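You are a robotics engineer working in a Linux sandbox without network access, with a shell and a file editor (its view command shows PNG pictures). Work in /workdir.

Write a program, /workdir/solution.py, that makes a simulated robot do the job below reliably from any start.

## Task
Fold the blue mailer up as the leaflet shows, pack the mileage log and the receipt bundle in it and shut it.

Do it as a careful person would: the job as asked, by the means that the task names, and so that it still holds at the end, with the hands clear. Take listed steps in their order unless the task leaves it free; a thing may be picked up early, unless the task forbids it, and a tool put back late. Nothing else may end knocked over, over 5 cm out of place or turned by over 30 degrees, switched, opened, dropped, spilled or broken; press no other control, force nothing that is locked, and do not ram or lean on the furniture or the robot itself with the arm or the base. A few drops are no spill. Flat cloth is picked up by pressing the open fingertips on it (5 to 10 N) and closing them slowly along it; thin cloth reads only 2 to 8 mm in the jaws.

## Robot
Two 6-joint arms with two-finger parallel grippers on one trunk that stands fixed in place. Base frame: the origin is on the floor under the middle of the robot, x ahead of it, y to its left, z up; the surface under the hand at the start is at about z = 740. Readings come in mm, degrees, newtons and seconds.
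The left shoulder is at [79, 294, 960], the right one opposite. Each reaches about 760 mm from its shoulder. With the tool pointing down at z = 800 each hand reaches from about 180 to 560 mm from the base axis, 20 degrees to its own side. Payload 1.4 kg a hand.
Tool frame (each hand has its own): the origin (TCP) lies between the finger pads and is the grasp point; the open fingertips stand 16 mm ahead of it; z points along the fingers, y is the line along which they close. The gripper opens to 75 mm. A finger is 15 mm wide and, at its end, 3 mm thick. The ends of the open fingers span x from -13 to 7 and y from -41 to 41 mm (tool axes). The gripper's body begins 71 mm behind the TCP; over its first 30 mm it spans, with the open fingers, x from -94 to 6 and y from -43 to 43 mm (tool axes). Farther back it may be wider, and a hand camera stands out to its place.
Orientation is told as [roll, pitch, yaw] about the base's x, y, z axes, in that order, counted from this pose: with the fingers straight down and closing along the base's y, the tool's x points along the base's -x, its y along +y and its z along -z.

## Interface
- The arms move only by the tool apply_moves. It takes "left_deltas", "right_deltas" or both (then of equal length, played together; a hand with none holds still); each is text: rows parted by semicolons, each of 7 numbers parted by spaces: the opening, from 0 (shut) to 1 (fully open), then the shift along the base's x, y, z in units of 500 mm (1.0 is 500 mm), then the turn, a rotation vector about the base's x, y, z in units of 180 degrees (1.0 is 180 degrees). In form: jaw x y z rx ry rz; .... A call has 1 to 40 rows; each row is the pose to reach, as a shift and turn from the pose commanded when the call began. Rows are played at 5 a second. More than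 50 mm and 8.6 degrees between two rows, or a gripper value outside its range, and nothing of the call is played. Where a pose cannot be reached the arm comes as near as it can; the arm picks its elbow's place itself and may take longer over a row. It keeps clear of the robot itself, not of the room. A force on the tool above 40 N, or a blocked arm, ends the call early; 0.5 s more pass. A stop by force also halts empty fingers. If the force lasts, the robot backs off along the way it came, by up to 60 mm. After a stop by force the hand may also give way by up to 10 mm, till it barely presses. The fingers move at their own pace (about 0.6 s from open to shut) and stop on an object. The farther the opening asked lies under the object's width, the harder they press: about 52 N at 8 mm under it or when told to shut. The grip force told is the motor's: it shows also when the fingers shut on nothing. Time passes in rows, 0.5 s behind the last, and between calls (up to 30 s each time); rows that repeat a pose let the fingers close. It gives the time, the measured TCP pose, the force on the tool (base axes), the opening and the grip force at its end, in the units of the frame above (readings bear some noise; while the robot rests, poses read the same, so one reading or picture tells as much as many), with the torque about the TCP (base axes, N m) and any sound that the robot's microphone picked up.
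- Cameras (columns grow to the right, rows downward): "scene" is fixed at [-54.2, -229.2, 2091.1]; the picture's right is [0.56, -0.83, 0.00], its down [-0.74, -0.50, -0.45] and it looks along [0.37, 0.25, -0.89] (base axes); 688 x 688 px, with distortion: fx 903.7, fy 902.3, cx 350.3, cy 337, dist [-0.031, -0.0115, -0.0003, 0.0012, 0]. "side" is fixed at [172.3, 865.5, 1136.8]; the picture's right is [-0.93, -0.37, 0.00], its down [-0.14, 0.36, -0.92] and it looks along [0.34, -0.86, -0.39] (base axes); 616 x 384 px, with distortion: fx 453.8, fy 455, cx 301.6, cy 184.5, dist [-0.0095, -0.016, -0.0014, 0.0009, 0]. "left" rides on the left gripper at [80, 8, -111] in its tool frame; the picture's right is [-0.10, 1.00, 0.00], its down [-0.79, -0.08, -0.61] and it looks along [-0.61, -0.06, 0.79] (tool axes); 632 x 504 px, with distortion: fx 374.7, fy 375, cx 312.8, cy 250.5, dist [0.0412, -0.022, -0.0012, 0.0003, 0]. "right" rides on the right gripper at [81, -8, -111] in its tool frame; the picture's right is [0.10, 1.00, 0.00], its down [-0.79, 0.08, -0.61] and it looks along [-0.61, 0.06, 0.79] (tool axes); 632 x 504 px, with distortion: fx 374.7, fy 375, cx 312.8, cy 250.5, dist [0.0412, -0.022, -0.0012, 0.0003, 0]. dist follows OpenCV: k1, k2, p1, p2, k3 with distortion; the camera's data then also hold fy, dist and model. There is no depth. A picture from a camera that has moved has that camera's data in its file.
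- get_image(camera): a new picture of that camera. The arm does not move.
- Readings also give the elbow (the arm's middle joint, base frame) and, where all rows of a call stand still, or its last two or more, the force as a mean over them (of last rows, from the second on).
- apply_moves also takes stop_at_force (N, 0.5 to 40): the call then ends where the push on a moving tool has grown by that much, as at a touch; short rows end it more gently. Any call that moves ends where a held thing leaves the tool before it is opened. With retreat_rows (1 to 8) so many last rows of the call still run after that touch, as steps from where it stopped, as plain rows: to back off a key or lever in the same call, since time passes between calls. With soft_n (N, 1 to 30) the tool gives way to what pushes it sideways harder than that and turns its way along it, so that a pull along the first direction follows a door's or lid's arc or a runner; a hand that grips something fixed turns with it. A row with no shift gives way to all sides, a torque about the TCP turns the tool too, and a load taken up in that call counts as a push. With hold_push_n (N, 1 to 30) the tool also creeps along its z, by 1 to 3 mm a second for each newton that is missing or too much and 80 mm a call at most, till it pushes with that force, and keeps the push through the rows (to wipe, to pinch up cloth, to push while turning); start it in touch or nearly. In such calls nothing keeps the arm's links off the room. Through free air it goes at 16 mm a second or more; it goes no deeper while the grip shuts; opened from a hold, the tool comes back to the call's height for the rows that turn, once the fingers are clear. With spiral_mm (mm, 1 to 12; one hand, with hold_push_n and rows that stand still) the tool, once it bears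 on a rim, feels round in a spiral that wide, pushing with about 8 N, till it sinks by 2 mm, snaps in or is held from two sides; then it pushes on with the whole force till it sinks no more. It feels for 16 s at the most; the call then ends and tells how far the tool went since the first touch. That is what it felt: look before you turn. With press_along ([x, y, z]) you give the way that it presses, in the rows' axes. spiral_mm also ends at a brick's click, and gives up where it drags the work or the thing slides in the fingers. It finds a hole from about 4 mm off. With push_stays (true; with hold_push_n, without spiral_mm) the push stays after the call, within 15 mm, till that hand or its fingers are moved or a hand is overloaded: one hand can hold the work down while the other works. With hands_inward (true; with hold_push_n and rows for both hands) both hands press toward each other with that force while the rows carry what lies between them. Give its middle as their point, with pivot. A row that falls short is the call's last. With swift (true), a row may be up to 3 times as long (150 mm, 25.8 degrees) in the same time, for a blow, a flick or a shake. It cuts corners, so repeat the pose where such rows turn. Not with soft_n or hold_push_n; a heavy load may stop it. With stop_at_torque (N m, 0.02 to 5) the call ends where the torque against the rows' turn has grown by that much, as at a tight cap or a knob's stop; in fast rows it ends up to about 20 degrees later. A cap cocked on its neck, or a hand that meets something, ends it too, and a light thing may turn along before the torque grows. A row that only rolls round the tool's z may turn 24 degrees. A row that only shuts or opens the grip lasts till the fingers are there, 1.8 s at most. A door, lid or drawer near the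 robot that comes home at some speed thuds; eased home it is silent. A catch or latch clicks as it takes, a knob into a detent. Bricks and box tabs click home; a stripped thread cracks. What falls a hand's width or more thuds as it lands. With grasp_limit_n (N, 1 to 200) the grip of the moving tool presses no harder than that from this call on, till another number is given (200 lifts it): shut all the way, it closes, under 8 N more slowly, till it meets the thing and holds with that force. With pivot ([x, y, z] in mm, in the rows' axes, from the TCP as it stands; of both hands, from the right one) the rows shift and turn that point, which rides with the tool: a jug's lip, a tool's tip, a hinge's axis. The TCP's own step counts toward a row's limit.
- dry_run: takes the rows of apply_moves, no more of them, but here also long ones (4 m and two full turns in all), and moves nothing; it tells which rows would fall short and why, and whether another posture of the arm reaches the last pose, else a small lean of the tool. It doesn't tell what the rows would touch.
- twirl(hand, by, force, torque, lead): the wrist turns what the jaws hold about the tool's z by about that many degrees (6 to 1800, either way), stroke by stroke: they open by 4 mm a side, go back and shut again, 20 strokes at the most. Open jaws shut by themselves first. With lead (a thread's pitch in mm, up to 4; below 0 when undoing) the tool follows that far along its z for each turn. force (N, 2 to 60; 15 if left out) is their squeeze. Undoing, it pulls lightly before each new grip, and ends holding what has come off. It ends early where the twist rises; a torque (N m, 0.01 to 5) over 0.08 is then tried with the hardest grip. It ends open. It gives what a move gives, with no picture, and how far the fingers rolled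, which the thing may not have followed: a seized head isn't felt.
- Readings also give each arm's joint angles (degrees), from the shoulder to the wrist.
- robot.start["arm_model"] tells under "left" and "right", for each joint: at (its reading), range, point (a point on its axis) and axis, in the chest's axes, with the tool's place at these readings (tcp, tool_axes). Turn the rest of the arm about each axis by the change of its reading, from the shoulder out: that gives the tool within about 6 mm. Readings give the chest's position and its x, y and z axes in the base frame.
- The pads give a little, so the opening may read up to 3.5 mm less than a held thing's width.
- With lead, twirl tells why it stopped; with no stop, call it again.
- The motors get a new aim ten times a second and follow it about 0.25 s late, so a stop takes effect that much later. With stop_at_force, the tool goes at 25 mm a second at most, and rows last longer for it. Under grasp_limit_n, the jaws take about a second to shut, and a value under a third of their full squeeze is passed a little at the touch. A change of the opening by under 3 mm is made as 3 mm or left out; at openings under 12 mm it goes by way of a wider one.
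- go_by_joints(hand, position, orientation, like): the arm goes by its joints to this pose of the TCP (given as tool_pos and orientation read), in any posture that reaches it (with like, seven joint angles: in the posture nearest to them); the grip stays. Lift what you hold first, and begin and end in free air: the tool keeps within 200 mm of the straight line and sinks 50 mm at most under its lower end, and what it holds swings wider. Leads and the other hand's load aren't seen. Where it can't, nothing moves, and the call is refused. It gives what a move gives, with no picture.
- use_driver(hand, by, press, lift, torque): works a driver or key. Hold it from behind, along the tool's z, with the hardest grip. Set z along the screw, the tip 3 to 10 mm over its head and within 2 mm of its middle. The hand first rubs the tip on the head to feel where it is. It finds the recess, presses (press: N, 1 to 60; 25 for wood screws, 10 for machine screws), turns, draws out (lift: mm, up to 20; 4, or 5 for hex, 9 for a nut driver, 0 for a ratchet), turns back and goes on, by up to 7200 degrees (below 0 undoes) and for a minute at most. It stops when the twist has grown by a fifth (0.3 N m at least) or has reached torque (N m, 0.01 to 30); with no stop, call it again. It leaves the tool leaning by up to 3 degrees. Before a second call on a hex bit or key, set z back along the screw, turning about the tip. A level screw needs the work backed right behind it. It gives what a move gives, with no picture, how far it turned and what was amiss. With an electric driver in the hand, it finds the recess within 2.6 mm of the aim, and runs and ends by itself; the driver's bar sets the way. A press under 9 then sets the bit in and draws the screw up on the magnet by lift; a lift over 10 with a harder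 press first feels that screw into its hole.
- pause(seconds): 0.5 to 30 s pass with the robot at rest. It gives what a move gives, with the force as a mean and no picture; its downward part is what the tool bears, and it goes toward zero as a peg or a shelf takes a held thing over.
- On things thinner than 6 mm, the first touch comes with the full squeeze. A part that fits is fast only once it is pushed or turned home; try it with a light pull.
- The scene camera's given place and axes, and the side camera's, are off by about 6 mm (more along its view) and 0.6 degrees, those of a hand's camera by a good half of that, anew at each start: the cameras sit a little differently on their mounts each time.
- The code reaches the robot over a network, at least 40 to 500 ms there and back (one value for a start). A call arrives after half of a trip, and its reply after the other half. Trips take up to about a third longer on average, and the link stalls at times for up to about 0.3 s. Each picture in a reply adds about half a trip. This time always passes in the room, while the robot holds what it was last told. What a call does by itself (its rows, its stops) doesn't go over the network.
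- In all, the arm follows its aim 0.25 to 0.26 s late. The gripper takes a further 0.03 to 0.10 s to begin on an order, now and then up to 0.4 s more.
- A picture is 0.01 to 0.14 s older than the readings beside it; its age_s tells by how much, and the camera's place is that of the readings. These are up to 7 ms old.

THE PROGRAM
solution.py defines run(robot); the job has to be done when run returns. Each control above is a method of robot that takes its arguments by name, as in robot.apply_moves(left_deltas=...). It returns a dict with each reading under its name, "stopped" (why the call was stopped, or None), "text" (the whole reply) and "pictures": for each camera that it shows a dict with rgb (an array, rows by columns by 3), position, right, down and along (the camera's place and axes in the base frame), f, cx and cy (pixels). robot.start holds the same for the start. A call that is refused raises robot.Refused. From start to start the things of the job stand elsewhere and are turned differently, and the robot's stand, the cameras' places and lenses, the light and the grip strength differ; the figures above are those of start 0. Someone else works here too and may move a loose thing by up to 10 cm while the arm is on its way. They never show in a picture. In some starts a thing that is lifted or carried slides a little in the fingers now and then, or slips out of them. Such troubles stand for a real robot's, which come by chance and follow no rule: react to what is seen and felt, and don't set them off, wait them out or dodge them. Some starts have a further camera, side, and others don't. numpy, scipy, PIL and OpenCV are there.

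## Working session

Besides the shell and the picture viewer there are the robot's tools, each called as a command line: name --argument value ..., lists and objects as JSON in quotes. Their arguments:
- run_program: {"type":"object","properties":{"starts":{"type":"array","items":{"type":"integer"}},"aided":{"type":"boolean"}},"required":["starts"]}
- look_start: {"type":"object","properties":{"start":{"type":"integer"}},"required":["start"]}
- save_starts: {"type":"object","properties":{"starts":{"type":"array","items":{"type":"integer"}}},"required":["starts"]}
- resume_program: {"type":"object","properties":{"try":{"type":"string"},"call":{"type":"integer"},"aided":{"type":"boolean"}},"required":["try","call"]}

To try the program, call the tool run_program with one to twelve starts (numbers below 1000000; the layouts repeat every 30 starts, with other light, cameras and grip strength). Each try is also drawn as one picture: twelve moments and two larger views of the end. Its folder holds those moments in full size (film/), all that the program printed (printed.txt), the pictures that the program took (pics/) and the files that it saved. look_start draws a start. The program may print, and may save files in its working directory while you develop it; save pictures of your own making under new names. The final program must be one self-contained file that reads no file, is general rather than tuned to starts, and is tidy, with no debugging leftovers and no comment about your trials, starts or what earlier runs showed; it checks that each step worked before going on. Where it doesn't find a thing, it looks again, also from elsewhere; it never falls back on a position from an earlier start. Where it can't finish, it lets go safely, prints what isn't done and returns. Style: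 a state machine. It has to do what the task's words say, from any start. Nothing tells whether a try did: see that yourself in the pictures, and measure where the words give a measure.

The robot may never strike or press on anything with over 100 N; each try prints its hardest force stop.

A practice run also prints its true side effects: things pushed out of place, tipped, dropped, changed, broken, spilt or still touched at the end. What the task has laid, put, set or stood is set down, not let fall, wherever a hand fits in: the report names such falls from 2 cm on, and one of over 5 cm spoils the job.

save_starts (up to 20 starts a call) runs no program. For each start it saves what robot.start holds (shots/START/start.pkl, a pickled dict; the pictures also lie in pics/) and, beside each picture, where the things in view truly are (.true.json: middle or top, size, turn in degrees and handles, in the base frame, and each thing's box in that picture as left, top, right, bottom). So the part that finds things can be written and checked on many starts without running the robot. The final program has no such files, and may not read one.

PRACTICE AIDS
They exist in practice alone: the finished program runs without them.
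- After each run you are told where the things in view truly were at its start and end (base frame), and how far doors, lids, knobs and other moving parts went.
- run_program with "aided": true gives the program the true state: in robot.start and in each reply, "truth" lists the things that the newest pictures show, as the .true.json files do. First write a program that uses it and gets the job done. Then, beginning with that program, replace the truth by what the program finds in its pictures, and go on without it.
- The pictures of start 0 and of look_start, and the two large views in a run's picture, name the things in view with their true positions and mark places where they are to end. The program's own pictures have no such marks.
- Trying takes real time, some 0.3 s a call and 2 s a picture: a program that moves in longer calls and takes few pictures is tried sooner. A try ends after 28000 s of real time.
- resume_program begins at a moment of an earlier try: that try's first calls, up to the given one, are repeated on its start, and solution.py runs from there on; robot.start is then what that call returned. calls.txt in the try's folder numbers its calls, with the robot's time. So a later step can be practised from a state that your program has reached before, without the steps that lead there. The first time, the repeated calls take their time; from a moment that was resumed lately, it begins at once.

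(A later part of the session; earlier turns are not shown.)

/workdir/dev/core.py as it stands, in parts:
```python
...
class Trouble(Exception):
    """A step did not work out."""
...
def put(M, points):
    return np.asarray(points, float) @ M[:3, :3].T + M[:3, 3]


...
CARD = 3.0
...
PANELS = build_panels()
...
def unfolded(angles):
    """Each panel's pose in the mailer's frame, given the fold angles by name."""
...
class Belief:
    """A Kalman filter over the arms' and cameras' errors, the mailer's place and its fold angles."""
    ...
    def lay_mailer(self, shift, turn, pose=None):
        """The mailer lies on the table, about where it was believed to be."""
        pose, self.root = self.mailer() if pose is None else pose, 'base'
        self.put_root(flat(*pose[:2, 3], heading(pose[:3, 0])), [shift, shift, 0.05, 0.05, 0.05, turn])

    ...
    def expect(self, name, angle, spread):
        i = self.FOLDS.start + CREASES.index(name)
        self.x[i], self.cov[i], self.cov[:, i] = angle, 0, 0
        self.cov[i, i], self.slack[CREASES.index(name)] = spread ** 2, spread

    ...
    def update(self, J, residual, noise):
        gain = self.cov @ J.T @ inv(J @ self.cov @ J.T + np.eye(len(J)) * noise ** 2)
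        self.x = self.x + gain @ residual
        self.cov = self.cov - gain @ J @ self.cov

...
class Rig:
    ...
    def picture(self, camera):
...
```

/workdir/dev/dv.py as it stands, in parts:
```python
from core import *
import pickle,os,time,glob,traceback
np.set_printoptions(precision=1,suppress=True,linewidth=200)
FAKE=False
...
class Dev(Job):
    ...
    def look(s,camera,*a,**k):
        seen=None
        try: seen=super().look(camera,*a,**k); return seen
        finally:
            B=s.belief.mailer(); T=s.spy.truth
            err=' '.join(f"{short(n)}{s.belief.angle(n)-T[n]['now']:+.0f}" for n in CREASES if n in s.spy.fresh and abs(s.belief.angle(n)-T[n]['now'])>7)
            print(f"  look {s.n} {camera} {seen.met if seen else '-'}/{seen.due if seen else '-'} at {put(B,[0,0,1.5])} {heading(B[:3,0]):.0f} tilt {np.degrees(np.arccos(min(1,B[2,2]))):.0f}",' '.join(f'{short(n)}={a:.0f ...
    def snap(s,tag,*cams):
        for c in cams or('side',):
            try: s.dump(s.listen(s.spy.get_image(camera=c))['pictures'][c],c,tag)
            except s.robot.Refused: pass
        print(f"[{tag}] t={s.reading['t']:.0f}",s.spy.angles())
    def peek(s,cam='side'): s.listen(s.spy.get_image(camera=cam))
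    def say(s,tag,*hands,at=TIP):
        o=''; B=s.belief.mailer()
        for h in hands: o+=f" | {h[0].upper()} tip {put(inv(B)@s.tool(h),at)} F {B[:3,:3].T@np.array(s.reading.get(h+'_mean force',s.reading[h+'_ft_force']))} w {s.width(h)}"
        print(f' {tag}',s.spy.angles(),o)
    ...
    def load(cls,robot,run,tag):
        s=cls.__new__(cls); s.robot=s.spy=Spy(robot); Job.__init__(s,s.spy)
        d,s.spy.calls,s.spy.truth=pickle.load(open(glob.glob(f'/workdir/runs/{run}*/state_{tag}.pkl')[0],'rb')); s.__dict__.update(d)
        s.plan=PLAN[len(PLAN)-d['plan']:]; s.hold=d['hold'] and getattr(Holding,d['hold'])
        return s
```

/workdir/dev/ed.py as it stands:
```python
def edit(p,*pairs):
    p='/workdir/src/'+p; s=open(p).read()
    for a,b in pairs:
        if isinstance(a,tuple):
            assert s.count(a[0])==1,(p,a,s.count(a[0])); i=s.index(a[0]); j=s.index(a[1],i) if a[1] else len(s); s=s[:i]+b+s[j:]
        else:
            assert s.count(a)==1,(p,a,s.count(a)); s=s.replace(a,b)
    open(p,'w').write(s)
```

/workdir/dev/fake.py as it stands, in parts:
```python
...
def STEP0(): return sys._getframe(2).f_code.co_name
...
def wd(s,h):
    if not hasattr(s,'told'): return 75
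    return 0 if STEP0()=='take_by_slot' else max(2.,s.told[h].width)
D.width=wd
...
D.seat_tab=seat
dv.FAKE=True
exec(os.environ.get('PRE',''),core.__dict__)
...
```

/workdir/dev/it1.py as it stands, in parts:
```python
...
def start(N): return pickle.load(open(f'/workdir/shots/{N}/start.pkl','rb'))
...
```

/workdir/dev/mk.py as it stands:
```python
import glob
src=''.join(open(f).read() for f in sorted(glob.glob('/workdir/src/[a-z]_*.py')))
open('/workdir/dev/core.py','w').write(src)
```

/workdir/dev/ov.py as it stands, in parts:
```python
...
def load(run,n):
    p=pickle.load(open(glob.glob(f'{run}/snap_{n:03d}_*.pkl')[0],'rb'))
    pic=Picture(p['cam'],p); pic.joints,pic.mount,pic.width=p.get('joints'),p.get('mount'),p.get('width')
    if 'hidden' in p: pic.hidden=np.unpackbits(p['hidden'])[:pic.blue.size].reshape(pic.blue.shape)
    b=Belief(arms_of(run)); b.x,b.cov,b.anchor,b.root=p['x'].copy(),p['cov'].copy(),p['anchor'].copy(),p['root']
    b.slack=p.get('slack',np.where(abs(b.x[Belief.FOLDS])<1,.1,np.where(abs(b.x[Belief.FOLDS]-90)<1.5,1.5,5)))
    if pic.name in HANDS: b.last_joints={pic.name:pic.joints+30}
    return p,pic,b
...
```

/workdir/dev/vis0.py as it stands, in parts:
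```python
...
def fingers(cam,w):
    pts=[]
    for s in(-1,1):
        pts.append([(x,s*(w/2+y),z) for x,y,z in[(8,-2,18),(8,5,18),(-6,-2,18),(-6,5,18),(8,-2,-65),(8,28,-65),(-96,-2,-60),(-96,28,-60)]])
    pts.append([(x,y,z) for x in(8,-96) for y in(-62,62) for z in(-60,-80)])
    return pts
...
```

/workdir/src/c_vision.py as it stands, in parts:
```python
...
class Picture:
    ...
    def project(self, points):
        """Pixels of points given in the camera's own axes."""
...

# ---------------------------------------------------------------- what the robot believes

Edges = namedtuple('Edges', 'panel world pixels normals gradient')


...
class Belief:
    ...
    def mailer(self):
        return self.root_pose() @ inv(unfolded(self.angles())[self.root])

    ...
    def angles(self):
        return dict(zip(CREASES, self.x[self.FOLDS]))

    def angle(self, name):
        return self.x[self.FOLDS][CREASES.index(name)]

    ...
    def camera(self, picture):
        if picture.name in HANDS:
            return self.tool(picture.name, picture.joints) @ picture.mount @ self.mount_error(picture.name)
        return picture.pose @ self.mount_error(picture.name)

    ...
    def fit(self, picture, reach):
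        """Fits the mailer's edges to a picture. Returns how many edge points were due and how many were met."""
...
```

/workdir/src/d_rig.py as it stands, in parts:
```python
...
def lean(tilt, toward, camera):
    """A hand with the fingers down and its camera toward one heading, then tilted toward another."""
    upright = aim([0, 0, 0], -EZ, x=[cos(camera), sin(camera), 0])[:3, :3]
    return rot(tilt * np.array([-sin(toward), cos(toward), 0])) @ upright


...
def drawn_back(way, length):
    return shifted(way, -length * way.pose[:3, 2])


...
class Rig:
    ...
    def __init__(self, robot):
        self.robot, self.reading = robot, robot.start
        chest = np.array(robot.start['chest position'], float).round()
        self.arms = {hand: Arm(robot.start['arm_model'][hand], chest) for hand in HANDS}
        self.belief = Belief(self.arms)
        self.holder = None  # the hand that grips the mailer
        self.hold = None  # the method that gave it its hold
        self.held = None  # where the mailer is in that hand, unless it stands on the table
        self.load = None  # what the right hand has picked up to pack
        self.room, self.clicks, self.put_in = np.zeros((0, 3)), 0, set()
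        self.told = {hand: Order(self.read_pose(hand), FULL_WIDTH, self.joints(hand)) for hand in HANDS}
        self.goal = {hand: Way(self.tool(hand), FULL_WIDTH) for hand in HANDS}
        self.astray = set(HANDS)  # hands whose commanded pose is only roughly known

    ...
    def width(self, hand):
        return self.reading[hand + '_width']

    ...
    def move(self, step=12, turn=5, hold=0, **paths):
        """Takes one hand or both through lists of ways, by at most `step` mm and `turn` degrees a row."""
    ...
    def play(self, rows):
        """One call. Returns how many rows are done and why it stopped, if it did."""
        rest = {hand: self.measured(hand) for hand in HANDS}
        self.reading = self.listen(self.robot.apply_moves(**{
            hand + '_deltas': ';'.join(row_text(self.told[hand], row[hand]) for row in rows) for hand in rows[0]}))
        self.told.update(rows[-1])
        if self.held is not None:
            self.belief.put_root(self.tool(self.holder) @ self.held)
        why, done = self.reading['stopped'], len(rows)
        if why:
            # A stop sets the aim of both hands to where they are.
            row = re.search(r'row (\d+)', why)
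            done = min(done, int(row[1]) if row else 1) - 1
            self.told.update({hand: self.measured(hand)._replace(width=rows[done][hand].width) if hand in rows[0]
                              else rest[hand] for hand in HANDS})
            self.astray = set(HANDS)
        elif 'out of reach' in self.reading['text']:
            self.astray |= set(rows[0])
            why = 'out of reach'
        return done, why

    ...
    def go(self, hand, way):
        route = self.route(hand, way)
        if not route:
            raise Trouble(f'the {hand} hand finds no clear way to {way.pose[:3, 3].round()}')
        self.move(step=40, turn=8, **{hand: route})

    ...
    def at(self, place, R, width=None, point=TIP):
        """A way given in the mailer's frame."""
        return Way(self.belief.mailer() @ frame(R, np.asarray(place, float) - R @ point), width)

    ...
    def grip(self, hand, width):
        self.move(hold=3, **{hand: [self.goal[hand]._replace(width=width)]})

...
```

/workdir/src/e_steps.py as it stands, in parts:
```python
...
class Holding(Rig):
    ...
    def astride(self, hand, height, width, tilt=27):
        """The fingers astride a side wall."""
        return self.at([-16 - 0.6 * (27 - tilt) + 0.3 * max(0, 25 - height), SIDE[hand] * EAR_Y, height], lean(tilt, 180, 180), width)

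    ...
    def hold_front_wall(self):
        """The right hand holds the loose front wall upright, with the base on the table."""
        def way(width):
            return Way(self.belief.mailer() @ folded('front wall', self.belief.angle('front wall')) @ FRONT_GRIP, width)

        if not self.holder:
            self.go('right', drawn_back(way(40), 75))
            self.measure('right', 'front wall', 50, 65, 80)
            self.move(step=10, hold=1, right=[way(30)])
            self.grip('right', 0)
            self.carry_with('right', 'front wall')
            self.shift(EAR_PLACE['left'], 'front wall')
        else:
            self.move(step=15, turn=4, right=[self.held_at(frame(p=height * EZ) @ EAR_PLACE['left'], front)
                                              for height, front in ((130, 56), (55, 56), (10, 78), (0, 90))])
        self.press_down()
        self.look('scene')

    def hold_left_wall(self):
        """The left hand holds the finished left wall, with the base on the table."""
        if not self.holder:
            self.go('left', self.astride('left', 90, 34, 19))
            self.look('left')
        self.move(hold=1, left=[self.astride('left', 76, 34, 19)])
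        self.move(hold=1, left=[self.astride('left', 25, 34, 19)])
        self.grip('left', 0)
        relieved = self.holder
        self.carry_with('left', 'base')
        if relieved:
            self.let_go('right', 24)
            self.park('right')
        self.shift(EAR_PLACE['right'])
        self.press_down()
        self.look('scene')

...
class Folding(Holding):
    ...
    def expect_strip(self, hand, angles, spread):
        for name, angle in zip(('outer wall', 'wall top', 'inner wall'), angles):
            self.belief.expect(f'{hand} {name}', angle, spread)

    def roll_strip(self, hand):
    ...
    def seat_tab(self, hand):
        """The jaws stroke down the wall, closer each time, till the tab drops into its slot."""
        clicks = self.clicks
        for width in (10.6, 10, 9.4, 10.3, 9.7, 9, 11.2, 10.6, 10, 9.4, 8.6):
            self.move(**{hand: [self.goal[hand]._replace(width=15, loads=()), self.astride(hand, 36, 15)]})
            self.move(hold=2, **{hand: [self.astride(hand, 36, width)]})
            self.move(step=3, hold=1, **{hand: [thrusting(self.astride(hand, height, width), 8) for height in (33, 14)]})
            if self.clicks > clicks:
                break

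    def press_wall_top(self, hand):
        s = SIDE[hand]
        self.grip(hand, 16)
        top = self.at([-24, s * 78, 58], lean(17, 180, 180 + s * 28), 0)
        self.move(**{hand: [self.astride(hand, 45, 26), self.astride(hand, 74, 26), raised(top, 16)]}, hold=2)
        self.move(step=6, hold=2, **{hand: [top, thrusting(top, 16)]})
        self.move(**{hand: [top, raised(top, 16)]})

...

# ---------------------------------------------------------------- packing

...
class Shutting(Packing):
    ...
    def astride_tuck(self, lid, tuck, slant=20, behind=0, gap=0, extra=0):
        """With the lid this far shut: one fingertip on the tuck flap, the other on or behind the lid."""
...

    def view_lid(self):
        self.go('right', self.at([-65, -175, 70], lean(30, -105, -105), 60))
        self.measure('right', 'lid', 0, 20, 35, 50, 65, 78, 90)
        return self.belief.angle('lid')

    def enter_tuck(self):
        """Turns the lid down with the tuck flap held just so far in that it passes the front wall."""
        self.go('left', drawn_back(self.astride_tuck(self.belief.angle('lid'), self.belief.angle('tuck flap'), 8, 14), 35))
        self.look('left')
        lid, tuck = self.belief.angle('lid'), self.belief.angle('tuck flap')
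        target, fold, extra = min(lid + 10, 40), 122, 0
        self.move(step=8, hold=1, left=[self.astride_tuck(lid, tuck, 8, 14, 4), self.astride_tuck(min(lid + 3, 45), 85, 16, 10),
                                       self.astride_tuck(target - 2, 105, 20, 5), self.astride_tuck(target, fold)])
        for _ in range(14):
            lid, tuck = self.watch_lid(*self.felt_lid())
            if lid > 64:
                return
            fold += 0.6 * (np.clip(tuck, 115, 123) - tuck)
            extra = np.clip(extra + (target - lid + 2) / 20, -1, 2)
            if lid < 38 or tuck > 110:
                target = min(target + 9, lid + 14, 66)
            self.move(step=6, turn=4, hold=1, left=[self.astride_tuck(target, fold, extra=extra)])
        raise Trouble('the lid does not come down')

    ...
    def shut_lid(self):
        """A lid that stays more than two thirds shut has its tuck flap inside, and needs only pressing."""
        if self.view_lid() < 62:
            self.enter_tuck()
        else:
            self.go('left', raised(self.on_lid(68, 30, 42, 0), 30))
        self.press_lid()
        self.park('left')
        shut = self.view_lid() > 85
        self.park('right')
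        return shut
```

View /workdir/pics/v.png

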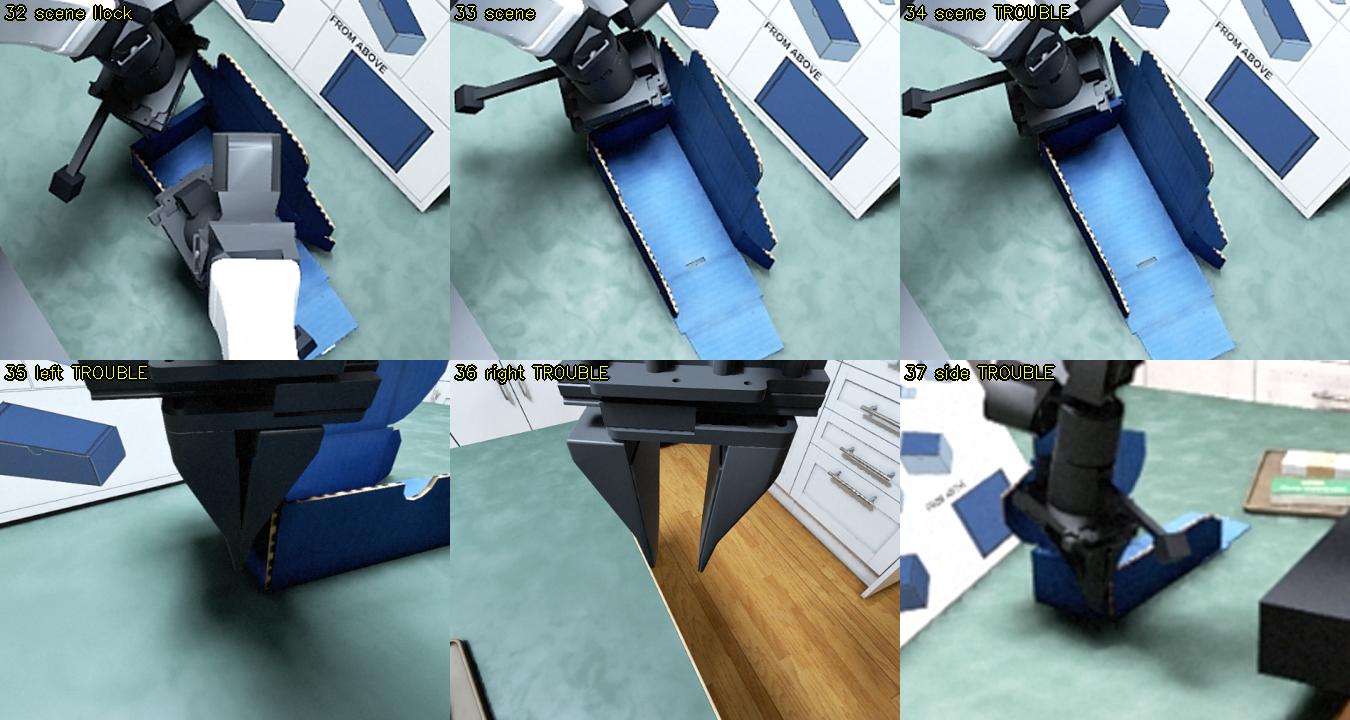

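```bash
cd /workdir/dev; python3 - <<'E'
from ed import edit
edit('c_vision.py',
("""

# ---------------------------------------------------------------- what the robot believes
""",'''

def find_lid(picture, seen_from, angles):
    """The lid angle that best explains the blue that stands out beyond the outline of the shut mailer."""
    def covered(lid):
        mask = np.zeros_like(picture.hidden)
        for name, pose in unfolded({**angles, 'lid': lid}).items():
            corners = put(seen_from @ pose, np.insert(PANELS[name].outline, 2, CARD / 2, 1))
            cv2.fillPoly(mask, [picture.project(corners).round().astype(np.int32)], 1)
        return mask

    beyond = (cv2.dilate(covered(90), np.ones((9, 9), np.uint8)) | picture.hidden) == 0
    votes = np.where(picture.blue > 0.14, 1, -1) * beyond
    return max(range(90, -1, -3), key=lambda lid: np.sum(votes * covered(lid)) - 25 * (lid < 90))


# ---------------------------------------------------------------- what the robot believes
'''))
E
python3 mk.py; cat > lid1.py <<'E'
from ov import *
import re
for run in sorted(glob.glob('/workdir/runs/*_start*')):
    if os.path.basename(run)[:3] not in sys.argv[1:]: continue
    o=os.path.basename(run)+': '
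    for f in sorted(glob.glob(run+'/snap_*_right.pkl')):
        n=int(f.split('_')[-2]); p=pickle.load(open(f,'rb'))
        if n<70 or not p.get('own') or 'lid' not in p['fresh']: continue
        p,pic,b=load(run,n)
        if b.angle('left lid wing')<70: continue
        b.fit(pic,25); t=p['truth']['lid']['now']
        o+=f"{n}:{t:.0f}>{find_lid(pic,inv(b.camera(pic))@b.mailer(),{**b.angles(),'tuck flap':80})} "
    print(o)
E
python3 lid1.py 086 091 092
```

```text
086_start0: 70:49>51 71:53>57 72:60>60 73:62>72 74:92>90 
086_start10: 
086_start13: 70:34>33 71:45>42 72:57>90 73:67>90 74:92>90 
086_start21: 
086_start27: 70:41>45 71:52>54 72:63>90 73:92>90 
086_start7: 70:35>33 71:49>51 72:61>78 73:92>90 
091_start10: 73:-1>0 75:13>0 76:15>0 77:18>0 78:24>9 79:31>21 80:39>39 81:53>54 82:65>90 83:92>90 89:92>90 91:92>90 92:92>90 93:92>81 94:92>81 95:92>81 96:92>81 97:92>81 98:92>78 
091_start13: 79:-0>0 81:13>0 82:14>0 83:16>0 84:21>3 85:27>12 86:36>36 87:46>45 88:58>90 93:31>0 95:36>0 96:42>0 97:49>54 98:58>60 99:66>66 100:76>81 101:78>90 102:78>90 103:78>90 108:46>57 110:46>90 111:46>90 112:46>48 113:48>48 114:57>81 115:69>90 120:46>54 127:51>51 
091_start21: 
091_start27: 73:-1>0 75:9>0 76:15>0 77:23>9 78:34>33 79:41>42 80:50>51 81:60>90 82:64>90 83:91>90 
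092_start12: 79:-0>90 81:7>0 82:13>0 83:17>0 84:26>15 85:36>36 86:44>45 87:58>90 88:65>90 89:92>90 
092_start13: 79:0>0 80:-1>0 85:-1>0 87:12>0 88:14>0 89:17>0 90:23>12 91:31>27 92:45>48 93:56>90 94:64>90 95:92>90 
092_start21: 73:0>0 75:12>0 76:20>9 77:28>24 78:38>36 79:45>39 80:57>54 81:65>90 82:92>90 87:92>90 88:92>90 93:92>90 94:92>90 99:92>90 100:92>90 
092_start23: 
```

```bash
cd /workdir/dev; python3 - <<'E'
from ed import edit
edit('e_steps.py',
(("    def view_lid(self):","    def enter_tuck"),'''    def view_lid(self):
        """How far the lid is shut, as seen from the side, past the shut fingers."""
        self.go('right', self.at([-68, -190, 154], lean(40, -66, -66), 0))
        picture = self.picture('right')
        self.belief.lay_mailer(4, 2)
        self.belief.fit(picture, 25)
        lid = find_lid(picture, inv(self.belief.camera(picture)) @ self.belief.mailer(), self.belief.angles())
        self.belief.expect('lid', lid, 3)
        return lid

'''),
("""        self.go('left', drawn_back(self.astride_tuck(self.belief.angle('lid')""","""        self.go('right', self.at([-65, -175, 70], lean(30, -105, -105), 60))
        self.look('right')
        self.go('left', drawn_back(self.astride_tuck(self.belief.angle('lid')"""),
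("if self.view_lid() < 62:","if self.belief.angle('lid') < 8 or self.view_lid() < 62:"),
(("""        if not self.holder:
            self.go('left', self.astride('left', 90""","        relieved = self.holder"),"""        self.go('left', self.astride('left', 85, 34, 19))
        self.look('left')
        self.move(hold=1, left=[self.astride('left', 70, 34, 19), self.astride('left', 25, 34, 19)])
        self.grip('left', 0)
        if self.width('left') < 4:
            raise Trouble('the fingers do not have the left wall')
"""),
(("        clicks = self.clicks\n        self.roll_strip(hand)","# ---------------------------------------------------------------- packing"),'''        clicks = self.clicks_before.setdefault(hand, self.clicks)
        if self.clicks == clicks:
            self.roll_strip(hand)
            self.seat_tab(hand)
            self.press_wall_top(hand)
        if self.clicks > clicks:
            self.expect_strip(hand, (90, 93, 87), 1)
            for name in (hand + ' front ear', hand + ' back ear', 'back wall'):
                self.belief.expect(name, 90, 1.5)
        return self.clicks > clicks


'''),
("""        clicks = self.clicks
        for width in""","""        for width in"""),
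("""            if self.clicks > clicks:
                break""","""            if self.clicks > self.clicks_before[hand]:
                break"""),
)
edit('d_rig.py',
("        self.room, self.clicks, self.put_in = np.zeros((0, 3)), 0, set()\n","        self.room = np.zeros((0, 3))  # points of what stands behind the work\n        self.clicks, self.clicks_before, self.put_in = 0, {}, set()\n"),
("""            why = 'out of reach'
""","""            short = re.findall(r'short by ([\\d.]+) mm and ([\\d.]+) deg', self.reading['text'])
            why = None if short and np.array(short, float).max() < 6 else 'out of reach'
"""))
s=open('dv.py').read()
s=s.replace("    def peek(","""    def grip(s,hand,width):
        super().grip(hand,width)
        if width==0 and not FAKE: print(f"  grip {sys._getframe(1).f_code.co_name} {hand} w={s.width(hand)} F={s.reading[hand+'_gripper_force']}")
    def peek(""").replace("import pickle,os","import sys,pickle,os").replace("s.__dict__.update(d)","s.__dict__.update(d)")
open('dv.py','w').write(s)
s=open('fake.py').read()
s=s.replace("    return 0 if STEP0()=='take_by_slot' else","    if STEP0()=='hold_left_wall': return 9\n    return 0 if STEP0()=='take_by_slot' else").replace("dv.FAKE=True","core.find_lid=lambda *a:90; Belief.camera=lambda *a:np.eye(4)\ndv.FAKE=True")
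open('fake.py','w').write(s)
E
sed -i "s/grep -v '^CP\\\\|^  look/grep -v '^CP\\\\|^  grip\\\\|^  look/" ../ll; grep -c grip ../ll; python3 mk.py; MARG=rears,shut python3 fake.py 21 | grep -v '^  \| t=' | uniq | cut -c1-350 | grep -v 'LEAFLET press_down\|LEAFLET raise_strip'; grep '^CP' ../runs/092_start23/log.txt | awk '{printf "%s=%s ",$2,$4}'; sed -n 130,141p ../runs/092_start23/calls.txt | tr '\n' '|'
cat > exp.py <<'E'
from dv import *
def run(robot):
    g=Dev.load(robot,'092_start23','pre_llock')
    g.until='llock'; g.run(g.work)
    g.snap('a','side','left')
    g.move(hold=1, left=[g.astride('left', 76, 34, 19)]); g.snap('b','side','left'); g.say('b','left')
    g.move(hold=1, left=[g.astride('left', 25, 34, 19)]); g.snap('c','side','left'); g.say('c','left')
    g.grip('left',0); g.say('d','left')
E
```

```text
1
LEAFLET lift_blank left -5
LEAFLET lift_blank left 0
LEAFLET lift_blank left 5
The mailer is folded, packed and shut.
cpu 5.6

search_bw=21 pre_bw=38 pre_fw=64 pre_lears=85 pre_lraise=99 pre_rbw=112 pre_llock=117 trouble153=153 search_rears=162 pre_rears=173 pre_rraise=187 pre_rlock=202 trouble220=220 pre_rlock_225=225 trouble271=271 pre_rlock_275=275 trouble321=321 pre_rlock_325=325 trouble371=371 pre_rlock_375=375 trouble421=421 130 328.1 s apply_moves|131 329.9 s apply_moves|132 333.4 s apply_moves|133 335.8 s apply_moves|134 337.3 s apply_moves|135 337.5 s get_image|136 339.8 s apply_moves|137 341.7 s apply_moves|138 343.4 s apply_moves|139 345.4 s apply_moves|140 347.1 s apply_moves|141 349.0 s apply_moves|
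```

```bash
cd /workdir/dev; cat > exp.py <<'E'
from dv import *
def run(robot):
    g=Dev.load(robot,'092_start23','pre_llock'); g.reading=robot.start
    print({k:v for k,v in robot.start.items() if k.startswith('left')})
    g.snap('a','side','left','scene')
E
```

```text
(no output)
```

resume_program --try "092_start23" --call 138 --aided true

```text
start 23: the program ran to its end; ended at 345 s after 3 calls; force stops 0; side effects: records box front is still touched; records box left side is still touched; picture: runs/093_start23/film.png
truly, at the start (base frame, mm): blue mailer middle [269.0, 270.0, 741.0], turned -62.0 degrees; mileage log middle [300.0, -77.0, 752.0], turned 20.0 degrees; blue mailer inside top [273.0, 272.0, 743.0], turned -62.0 degrees; receipt bundle middle [327.0, -173.0, 752.0], turned 11.0 degrees; records tray middle [314.0, -125.0, 745.0], turned 16.0 degrees; blue mailer right inner wall middle [349.0, 118.0, 741.0], turned to -0.0 degrees (shut 90.0, open 0.0); blue mailer right front ear middle [251.0, 148.0, 741.0], turned to -0.0 degrees (shut 90.0, open 0.0); blue mailer right wall top middle [335.0, 144.0, 741.0], turned to -0.0 degrees (shut 90.0, open 0.0); blue mailer back wall middle [335.0, 304.0, 741.0], turned to -0.0 degrees (shut 90.0, open 0.0); blue mailer right outer wall middle [320.0, 171.0, 741.0], turned to -0.0 degrees (shut 90.0, open 0.0); blue mailer front wall middle [204.0, 236.0, 741.0], turned to 0.0 degrees (shut 90.0, open 0.0); blue mailer left outer wall middle [218.0, 368.0, 741.0], turned to -0.0 degrees (shut 90.0, open 0.0); blue mailer left back ear middle [287.0, 392.0, 741.0], turned to 0.0 degrees (shut 90.0, open 0.0); blue mailer left front ear middle [159.0, 325.0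, 741.0], turned to -0.0 degrees (shut 90.0, open 0.0); blue mailer left wall top middle [204.0, 396.0, 741.0], turned to -0.0 degrees (shut 90.0, open 0.0); blue mailer right back ear middle [380.0, 215.0, 741.0], turned to 0.0 degrees (shut 90.0, open 0.0)
truly, at the end (base frame, mm): blue mailer middle [389.0, 225.0, 741.0], turned -90.0 degrees; mileage log middle [300.0, -77.0, 752.0], turned 20.0 degrees; blue mailer inside top [393.0, 225.0, 743.0], turned -90.0 degrees; receipt bundle middle [327.0, -173.0, 752.0], turned 11.0 degrees; blue mailer left wall top middle [389.0, 305.0, 796.0], turned to 93.5 degrees (shut 90.0, open 0.0); blue mailer left front ear middle [362.0, 305.0, 768.0], turned to 89.4 degrees (shut 90.0, open 0.0); blue mailer left outer wall middle [389.0, 309.0, 769.0], turned to 89.9 degrees (shut 90.0, open 0.0); blue mailer left inner wall middle [389.0, 302.0, 769.0], turned to 85.7 degrees (shut 90.0, open 0.0); blue mailer front wall middle [343.0, 225.0, 769.0], turned to 89.6 degrees (shut 90.0, open 0.0); blue mailer left back ear middle [416.0, 306.0, 768.0], turned to 89.4 degrees (shut 90.0, open 0.0); blue mailer right front ear middle [343.0, 125.0, 767.0], turned to 0.0 degrees (shut 90.0, open 0.0); blue mailer right outer wall middle [390.0, 114.0, 742.0], turned to 0.9 degrees (shut 90.0, open 0.0); blue mailer left lid wing middle [439.0, 317.0, 841.0], turned to 0.6 degrees (shut 90.0, open 0.0); blue mailer back wall middle [436.0, 226.0, 769.0], turned to 88.6 degrees (shut 90.0, open 0.0); blue mailer right wall top middle [390.0, 83.0, 742.0], turned to -0.0 degrees (shut 90.0, open 0.0); blue mailer right back ear middle [446.0, 128.0, 767.0], turned to -27.2 degrees (shut 90.0, open 0.0)
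truly, parts that move: blue mailer right inner wall turns from 90 (shut) to 0 (open) degrees: -0 at the start, -0 to -0 on the way, -0 at the end; blue mailer right front ear turns from 90 (shut) to 0 (open) degrees: -0 at the start, -0 to -0 on the way, 0 at the end; blue mailer right wall top turns from 90 (shut) to 0 (open) degrees: -0 at the start, -0 to -0 on the way, -0 at the end; blue mailer back wall turns from 90 (shut) to 0 (open) degrees: -0 at the start, -0.3 to 156 on the way, 88.6 at the end; blue mailer right outer wall turns from 90 (shut) to 0 (open) degrees: -0 at the start, -0.4 to 1 on the way, 0.9 at the end; blue mailer front wall turns from 90 (shut) to 0 (open) degrees: 0 at the start, 0 to 106.3 on the way, 89.6 at the end; blue mailer left outer wall turns from 90 (shut) to 0 (open) degrees: -0 at the start, -3.3 to 90.5 on the way, 89.9 at the end; blue mailer left back ear turns from 90 (shut) to 0 (open) degrees: 0 at the start, -63.7 to 157.2 on the way, 89.4 at the end
```

```bash
cd /workdir; ls; cat solution.py; cat dev/exp.py; wc -l src/*.py; cat runs/093_start23/log.txt | tail -20
```

```text
dev
lg
ll
pics
runs
shots
solution.py
src
start0
import sys; sys.path.insert(0,'/workdir/dev')
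import exp
def run(robot):
    import io, contextlib, traceback
    with open('log.txt','w') as f, contextlib.redirect_stdout(f):
        try: exp.run(robot)
        except Exception: print(traceback.format_exc()[-700:])
from dv import *
def run(robot):
    g=Dev.load(robot,'092_start23','pre_llock'); g.reading=robot.start
    print({k:v for k,v in robot.start.items() if k.startswith('left')})
    g.snap('a','side','left','scene')
  165 src/a_geom.py
  147 src/b_mailer.py
  345 src/c_vision.py
   46 src/c_witems.py
  335 src/d_rig.py
  778 src/e_steps.py
  111 src/f_machine.py
 1927 total
{'left_tool_pos': [371.6, 315.5, 795.3], 'left_orientation': [0.3, -26.0, 5.7], 'left_ft_force': [-0.3, 0.4, 2.8], 'left_mean force': [-0.08, 1.45, 3.65], 'left_torque': [0.02, 0.02, 0.07], 'left_width': 0.0, 'left_gripper_force': 42.8, 'left_joint angles': [-2.3, 12.5, 0.0, 139.2, 2.3, 91.7, 3.0], 'left_elbow': [137.2, 302.9, 1217.9], "left joints allow a turn about the tool's z of": [120.0, -110.0]}
[a] t=343 box [389, 225, 741] 0 tilt 0 fw=90 bw=89 l=-2 lfe=89 low=90 lwt=94 liw=86 rbe=-27
```

```bash
cd /workdir; cat src/a_geom.py src/b_mailer.py
```

```text
import contextlib
import copy
import functools
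import itertools
import math
import re
from collections import namedtuple

import cv2
import numpy as np
from numpy.linalg import inv, norm
from scipy.spatial import ConvexHull
from scipy.spatial.distance import cdist

TABLE = 740.0
HANDS = ('left', 'right')
OTHER = {'left': 'right', 'right': 'left'}
SIDE = {'left': 1, 'right': -1}
EX, EY, EZ = np.eye(3)


class Trouble(Exception):
    """A step did not work out."""


class Lost(Trouble):
    """The mailer is not where it was believed to be."""


# ---------------------------------------------------------------- geometry (mm, degrees)

def sin(a):
    return math.sin(math.radians(a))


def cos(a):
    return math.cos(math.radians(a))


def unit(v):
    v = np.asarray(v, float)
    return v / norm(v, axis=-1, keepdims=True)


def rot(vector):
    return cv2.Rodrigues(np.radians(np.asarray(vector, float)))[0]


def rotvec(R):
    return np.degrees(cv2.Rodrigues(np.ascontiguousarray(R[:3, :3]))[0].ravel())


def frame(R=None, p=None):
    M = np.eye(4)
    if R is not None:
        M[:3, :3] = R
    if p is not None:
        M[:3, 3] = p
    return M


def about(point, vector):
    R = rot(vector)
    return frame(R, point - R @ point)


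def put(M, points):
    return np.asarray(points, float) @ M[:3, :3].T + M[:3, 3]


def between(A, B, s):
    return frame(rot(s * rotvec(B[:3, :3] @ A[:3, :3].T)) @ A[:3, :3], A[:3, 3] + s * (B[:3, 3] - A[:3, 3]))


def blend(table, key):
    """Interpolates between the rows of a table."""
    return np.array([np.interp(key, list(table), column) for column in zip(*table.values())])


def apart(A, B):
    return norm(A[:3, 3] - B[:3, 3]), norm(rotvec(A[:3, :3] @ B[:3, :3].T))


def heading(v):
    return math.degrees(math.atan2(v[1], v[0]))


def flat(x, y, yaw, z=TABLE):
    return frame(rot(EZ * yaw), [x, y, z])


def squared_up(R):
    u, _, vt = np.linalg.svd(R)
    return u @ vt


DOWN = np.diag([-1.0, 1.0, -1.0])


def from_rpy(rpy):
    return rot(EZ * rpy[2]) @ rot(EY * rpy[1]) @ rot(EX * rpy[0]) @ DOWN


def to_rpy(pose):
    R = pose[:3, :3] @ DOWN
    return [heading(R[2, [2, 1]]), -math.degrees(math.asin(R[2, 0])), heading(R[:, 0])]


# ---------------------------------------------------------------- arm

JOINTS = [0, 1, 3, 4, 5, 6]
SERVO_STIFFNESS = np.array([80, 80, 80, 10, 10, 10.0])  # N m per radian
TIP = np.array([1.0, 0.0, 16.0])


class Arm:
    """Kinematics of one arm as its motors read it."""

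    def __init__(self, model, chest):
        self.at = np.array(model['at'], float)[JOINTS]
        self.limits = np.array(model['range'], float)[JOINTS]
        self.points = np.array(model['point'], float)[JOINTS] + chest
        self.axes = unit(np.array(model['axis'], float)[JOINTS])
        self.tool = frame(squared_up(np.array(model['tool_axes'], float).T), np.array(model['tcp']) + chest)

    def chain(self, q):
        """Tool pose, and a point on and the direction of each joint's axis."""
        M, points, axes = np.eye(4), [], []
        for point, axis, turn in zip(self.points, self.axes, q - self.at):
            points.append(put(M, point))
            axes.append(M[:3, :3] @ axis)
            M = M @ about(point, axis * turn)
        return M @ self.tool, np.array(points), np.array(axes)

    def forward(self, q):
        return self.chain(q)[0]

    def solve(self, pose, near):
        """Joint angles for a pose, and what is left of the error."""
        best = self.descend(pose, near)
        for swing in (-60, 60):
            if best[1] > 0.5:
                best = min(best, self.descend(pose, np.array([near[0], 10, 120, swing, 45, 0])), key=lambda found: found[1])
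        return best

    def descend(self, pose, q):
        for _ in range(40):
            M, points, axes = self.chain(q)
            error = np.r_[pose[:3, 3] - M[:3, 3], 200 * np.radians(rotvec(pose[:3, :3] @ M[:3, :3].T))]
            if np.abs(error).max() < 0.03:
                break
            J = np.vstack([np.cross(axes, M[:3, 3] - points).T, 200 * axes.T])
            step = np.degrees(np.linalg.solve(J.T @ J + 25 * np.eye(6), J.T @ error))
            q = np.clip(q + step * min(1, 25 / np.abs(step).max()), *self.limits.T)
        return q, norm(error)

    def spare(self, q):
        """Degrees left to the nearest joint limit."""
        return np.minimum(q - self.limits[:, 0], self.limits[:, 1] - q).min()

    def give(self, q, force, at):
        """How far the soft joints give way while the tool's point `at` pushes with a force."""
        M, points, axes = self.chain(q)
        return np.degrees(np.cross(axes, put(M, at) - points) @ force / 1000 / SERVO_STIFFNESS)


# ---------------------------------------------------------------- mailer
# Its frame: origin under the middle of the base, x toward the lid, y to the left, z up.

CARD = 3.0
WALL_X, WALL_H = 46.5, 55.0
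EAR_Y, OUTER_Y, TOP_Y, INNER_Y, STRIP_END = 79.9, 83.3, 138.3, 145.2, 198.0
LID_X, TUCK_X, WING_Y, SLOT_Y = 101.5, 191.0, 72.0, 76.3

# hinge: a point of the crease; out: the way the panel runs from it; cuts: its cut edges, counterclockwise.
Panel = namedtuple('Panel', 'parent hinge out outline cuts')


def both_sides(half):
    return [(x, -y) for x, y in half[::-1] if y] + half


def build_panels():
    panels = {}

    def add(name, parent, hinge, out, cuts, sx=1, sy=1):
        cuts = [np.array(cut, float)[::sx * sy] * [sx, sy] for cut in cuts[::sx * sy]]
        panels[name] = Panel(parent, np.array([hinge[0] * sx, hinge[1] * sy, CARD / 2]),
                             np.array([out[0] * sx, out[1] * sy, 0.0]), np.vstack(cuts), cuts)

    def corners(*points):
        return [[p] for p in points]

    add('base', None, (0, 0), (1, 0),
        corners((WALL_X, -OUTER_Y), (WALL_X, OUTER_Y), (-WALL_X, OUTER_Y), (-WALL_X, -OUTER_Y)))
    rim = both_sides([(90.7, 0), (91.5, 4.2), (93.8, 7.8), (97.3, 10.1), (101.5, 11), (101.5, EAR_Y)])
    add('front wall', 'base', (WALL_X, 0), (1, 0), [[(WALL_X, -EAR_Y)], rim, [(WALL_X, EAR_Y)]], sx=-1)
    add('back wall', 'base', (WALL_X, 0), (1, 0),
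        corners((WALL_X, -EAR_Y), (LID_X, -EAR_Y), (LID_X, EAR_Y), (WALL_X, EAR_Y)))
    add('lid', 'back wall', (LID_X, 0), (1, 0),
        corners((LID_X, -WING_Y), (TUCK_X, -WING_Y), (TUCK_X, WING_Y), (LID_X, WING_Y)))
    add('tuck flap', 'lid', (TUCK_X, 0), (1, 0),
        [both_sides([(241, 43), (238.7, 53), (233.5, 60.5), (226, 65.4), (217, 67), (TUCK_X, 67)])])
    ear = [(99.3, EAR_Y), (98.6, 97), (84, 122), (54, 122), (50, 118), (50, EAR_Y)]
    wing = [(185.3, WING_Y), (170, 117.5), (143, 117.5), (135, 112.5), (128, 107.5), (121, 101.8), (115.5, 96.3),
            (111, 90.5), (107.8, 85.5), (105.6, 79), (104.8, WING_Y)]
    for hand, s in SIDE.items():
        add(hand + ' front ear', 'front wall', (0, EAR_Y), (0, 1), [ear], sx=-1, sy=s)
        add(hand + ' back ear', 'back wall', (0, EAR_Y), (0, 1), [ear], sy=s)
        add(hand + ' lid wing', 'lid', (0, WING_Y), (0, 1), [wing], sy=s)
        add(hand + ' outer wall', 'base', (0, OUTER_Y), (0, 1),
            [[(48, OUTER_Y), (48, TOP_Y)], [(-48, TOP_Y), (-48, OUTER_Y)]], sy=s)
        add(hand + ' wall top', hand + ' outer wall', (0, TOP_Y), (0, 1),
            [[(44, TOP_Y), (44, INNER_Y)], [(-44, INNER_Y), (-44, TOP_Y)]], sy=s)
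        add(hand + ' inner wall', hand + ' wall top', (0, INNER_Y), (0, 1),
            [[(44, INNER_Y), (41, STRIP_END), (11, STRIP_END)], [(-11, STRIP_END), (-41, STRIP_END), (-44, INNER_Y)]],
            sy=s)
    return panels


PANELS = build_panels()
NAMES = list(PANELS)
CREASES = NAMES[1:]


def lineage(name):
    return [] if name == 'base' else lineage(PANELS[name].parent) + [name]


def unfolded(angles):
    """Each panel's pose in the mailer's frame, given the fold angles by name."""
    poses = {'base': np.eye(4)}
    for name in CREASES:
        panel = PANELS[name]
        poses[name] = poses[panel.parent] @ about(panel.hinge, np.cross(panel.out, EZ) * angles.get(name, 0))
    return poses


def edge_samples():
    """Points along all edges of the flat blank's panels: panel number, place, outward direction, whether it is a cut."""
    slots = [np.array([(-11, -2.5), (-11, 2.5), (11, 2.5), (11, -2.5), (-11, -2.5)]) + [0, s * SLOT_Y] for s in (1, -1)]
    lines = [('base', slot, True) for slot in slots]
    for name in CREASES:
        panel = PANELS[name]
        lines += [(name, cut, True) for cut in panel.cuts]
        lines += [(name, panel.outline[[-1, 0]], False), (panel.parent, panel.outline[[0, -1]], False)]
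    samples = []
    for name, line, cut in lines:
        for a, b in zip(line, line[1:]):
            n = max(1, int(norm(b - a) / (4 if cut else 8)))
            samples += [(NAMES.index(name), [*(a + (b - a) * (i + 0.5) / n), CARD / 2], np.cross([*unit(b - a), 0], EZ), cut)
                        for i in range(n)]
    return map(np.array, zip(*samples))


def panel_map():
    """The flat blank at two pixels a millimetre, each pixel holding its panel's number (255 outside)."""
    image = np.full((1000, 1000), 255, np.uint8)
    for k, name in enumerate(NAMES):
        cv2.fillPoly(image, [np.round((PANELS[name].outline + 250) * 2).astype(np.int32)], k)
    return image


EDGE_PANEL, EDGE_PLACE, EDGE_OUT, EDGE_CUT = edge_samples()
PANEL_MAP = panel_map()
CARRIED = np.array([[crease in lineage(name) for crease in CREASES] for name in NAMES], int)


def panel_at(points):
    index = np.clip(np.round((points[..., :2] + 250) * 2), 0, 999).astype(int)
    return PANEL_MAP[index[..., 1], index[..., 0]]


def first_hit(poses, eye, targets):
    """For rays from the eye: the share of the way to each target at which they meet a panel, and which."""
    share, which = np.full(len(targets), np.inf), np.full(len(targets), -1)
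    for k, name in enumerate(NAMES):
        back = inv(poses[name])
        start, way = put(back, eye), (targets - eye) @ back[:3, :3].T
        s = (CARD / 2 - start[2]) / np.where(np.abs(way[:, 2]) < 1e-6, 1e-6, way[:, 2])
        hit = (s > 0) & (s < share) & (panel_at(start + way * s[:, None]) == k)
        share[hit], which[hit] = s[hit], k
    return share, which


def face_samples(step=10):
    places = np.mgrid[-100:241:step, -195:196:step].reshape(2, -1).T.astype(float)
    places = places[panel_at(places) != 255]
    rim = np.flatnonzero(EDGE_CUT)[::2]
    return np.r_[panel_at(places), EDGE_PANEL[rim]], np.vstack([np.c_[places, [CARD / 2] * len(places)], EDGE_PLACE[rim]])


FACE_PANEL, FACE_PLACE = face_samples()


def card_points(angles):
    """Points all over the card, in the mailer's frame."""
    poses = np.array(list(unfolded(angles).values()))[FACE_PANEL]
    return np.einsum('nij,nj->ni', poses[:, :3, :3], FACE_PLACE) + poses[:, :3, 3]


def fold_axes(name, angle):
    """At a fold angle: the way the panel runs from its crease and the way it folds, in its parent's frame."""
    out = PANELS[name].out
    return out * cos(angle) + EZ * sin(angle), EZ * cos(angle) - out * sin(angle)


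def crease_moment(name, angle):
    """N mm that it takes to fold a crease this far."""
    length = {'wall': 160 if 'outer' not in name and 'inner' not in name else 92, 'lid': 144, 'flap': 134, 'ear': 49,
              'wing': 80, 'top': 88}[name.split()[-1]]
    return 1.3 * length * max(0, min(1, angle / 15))
```

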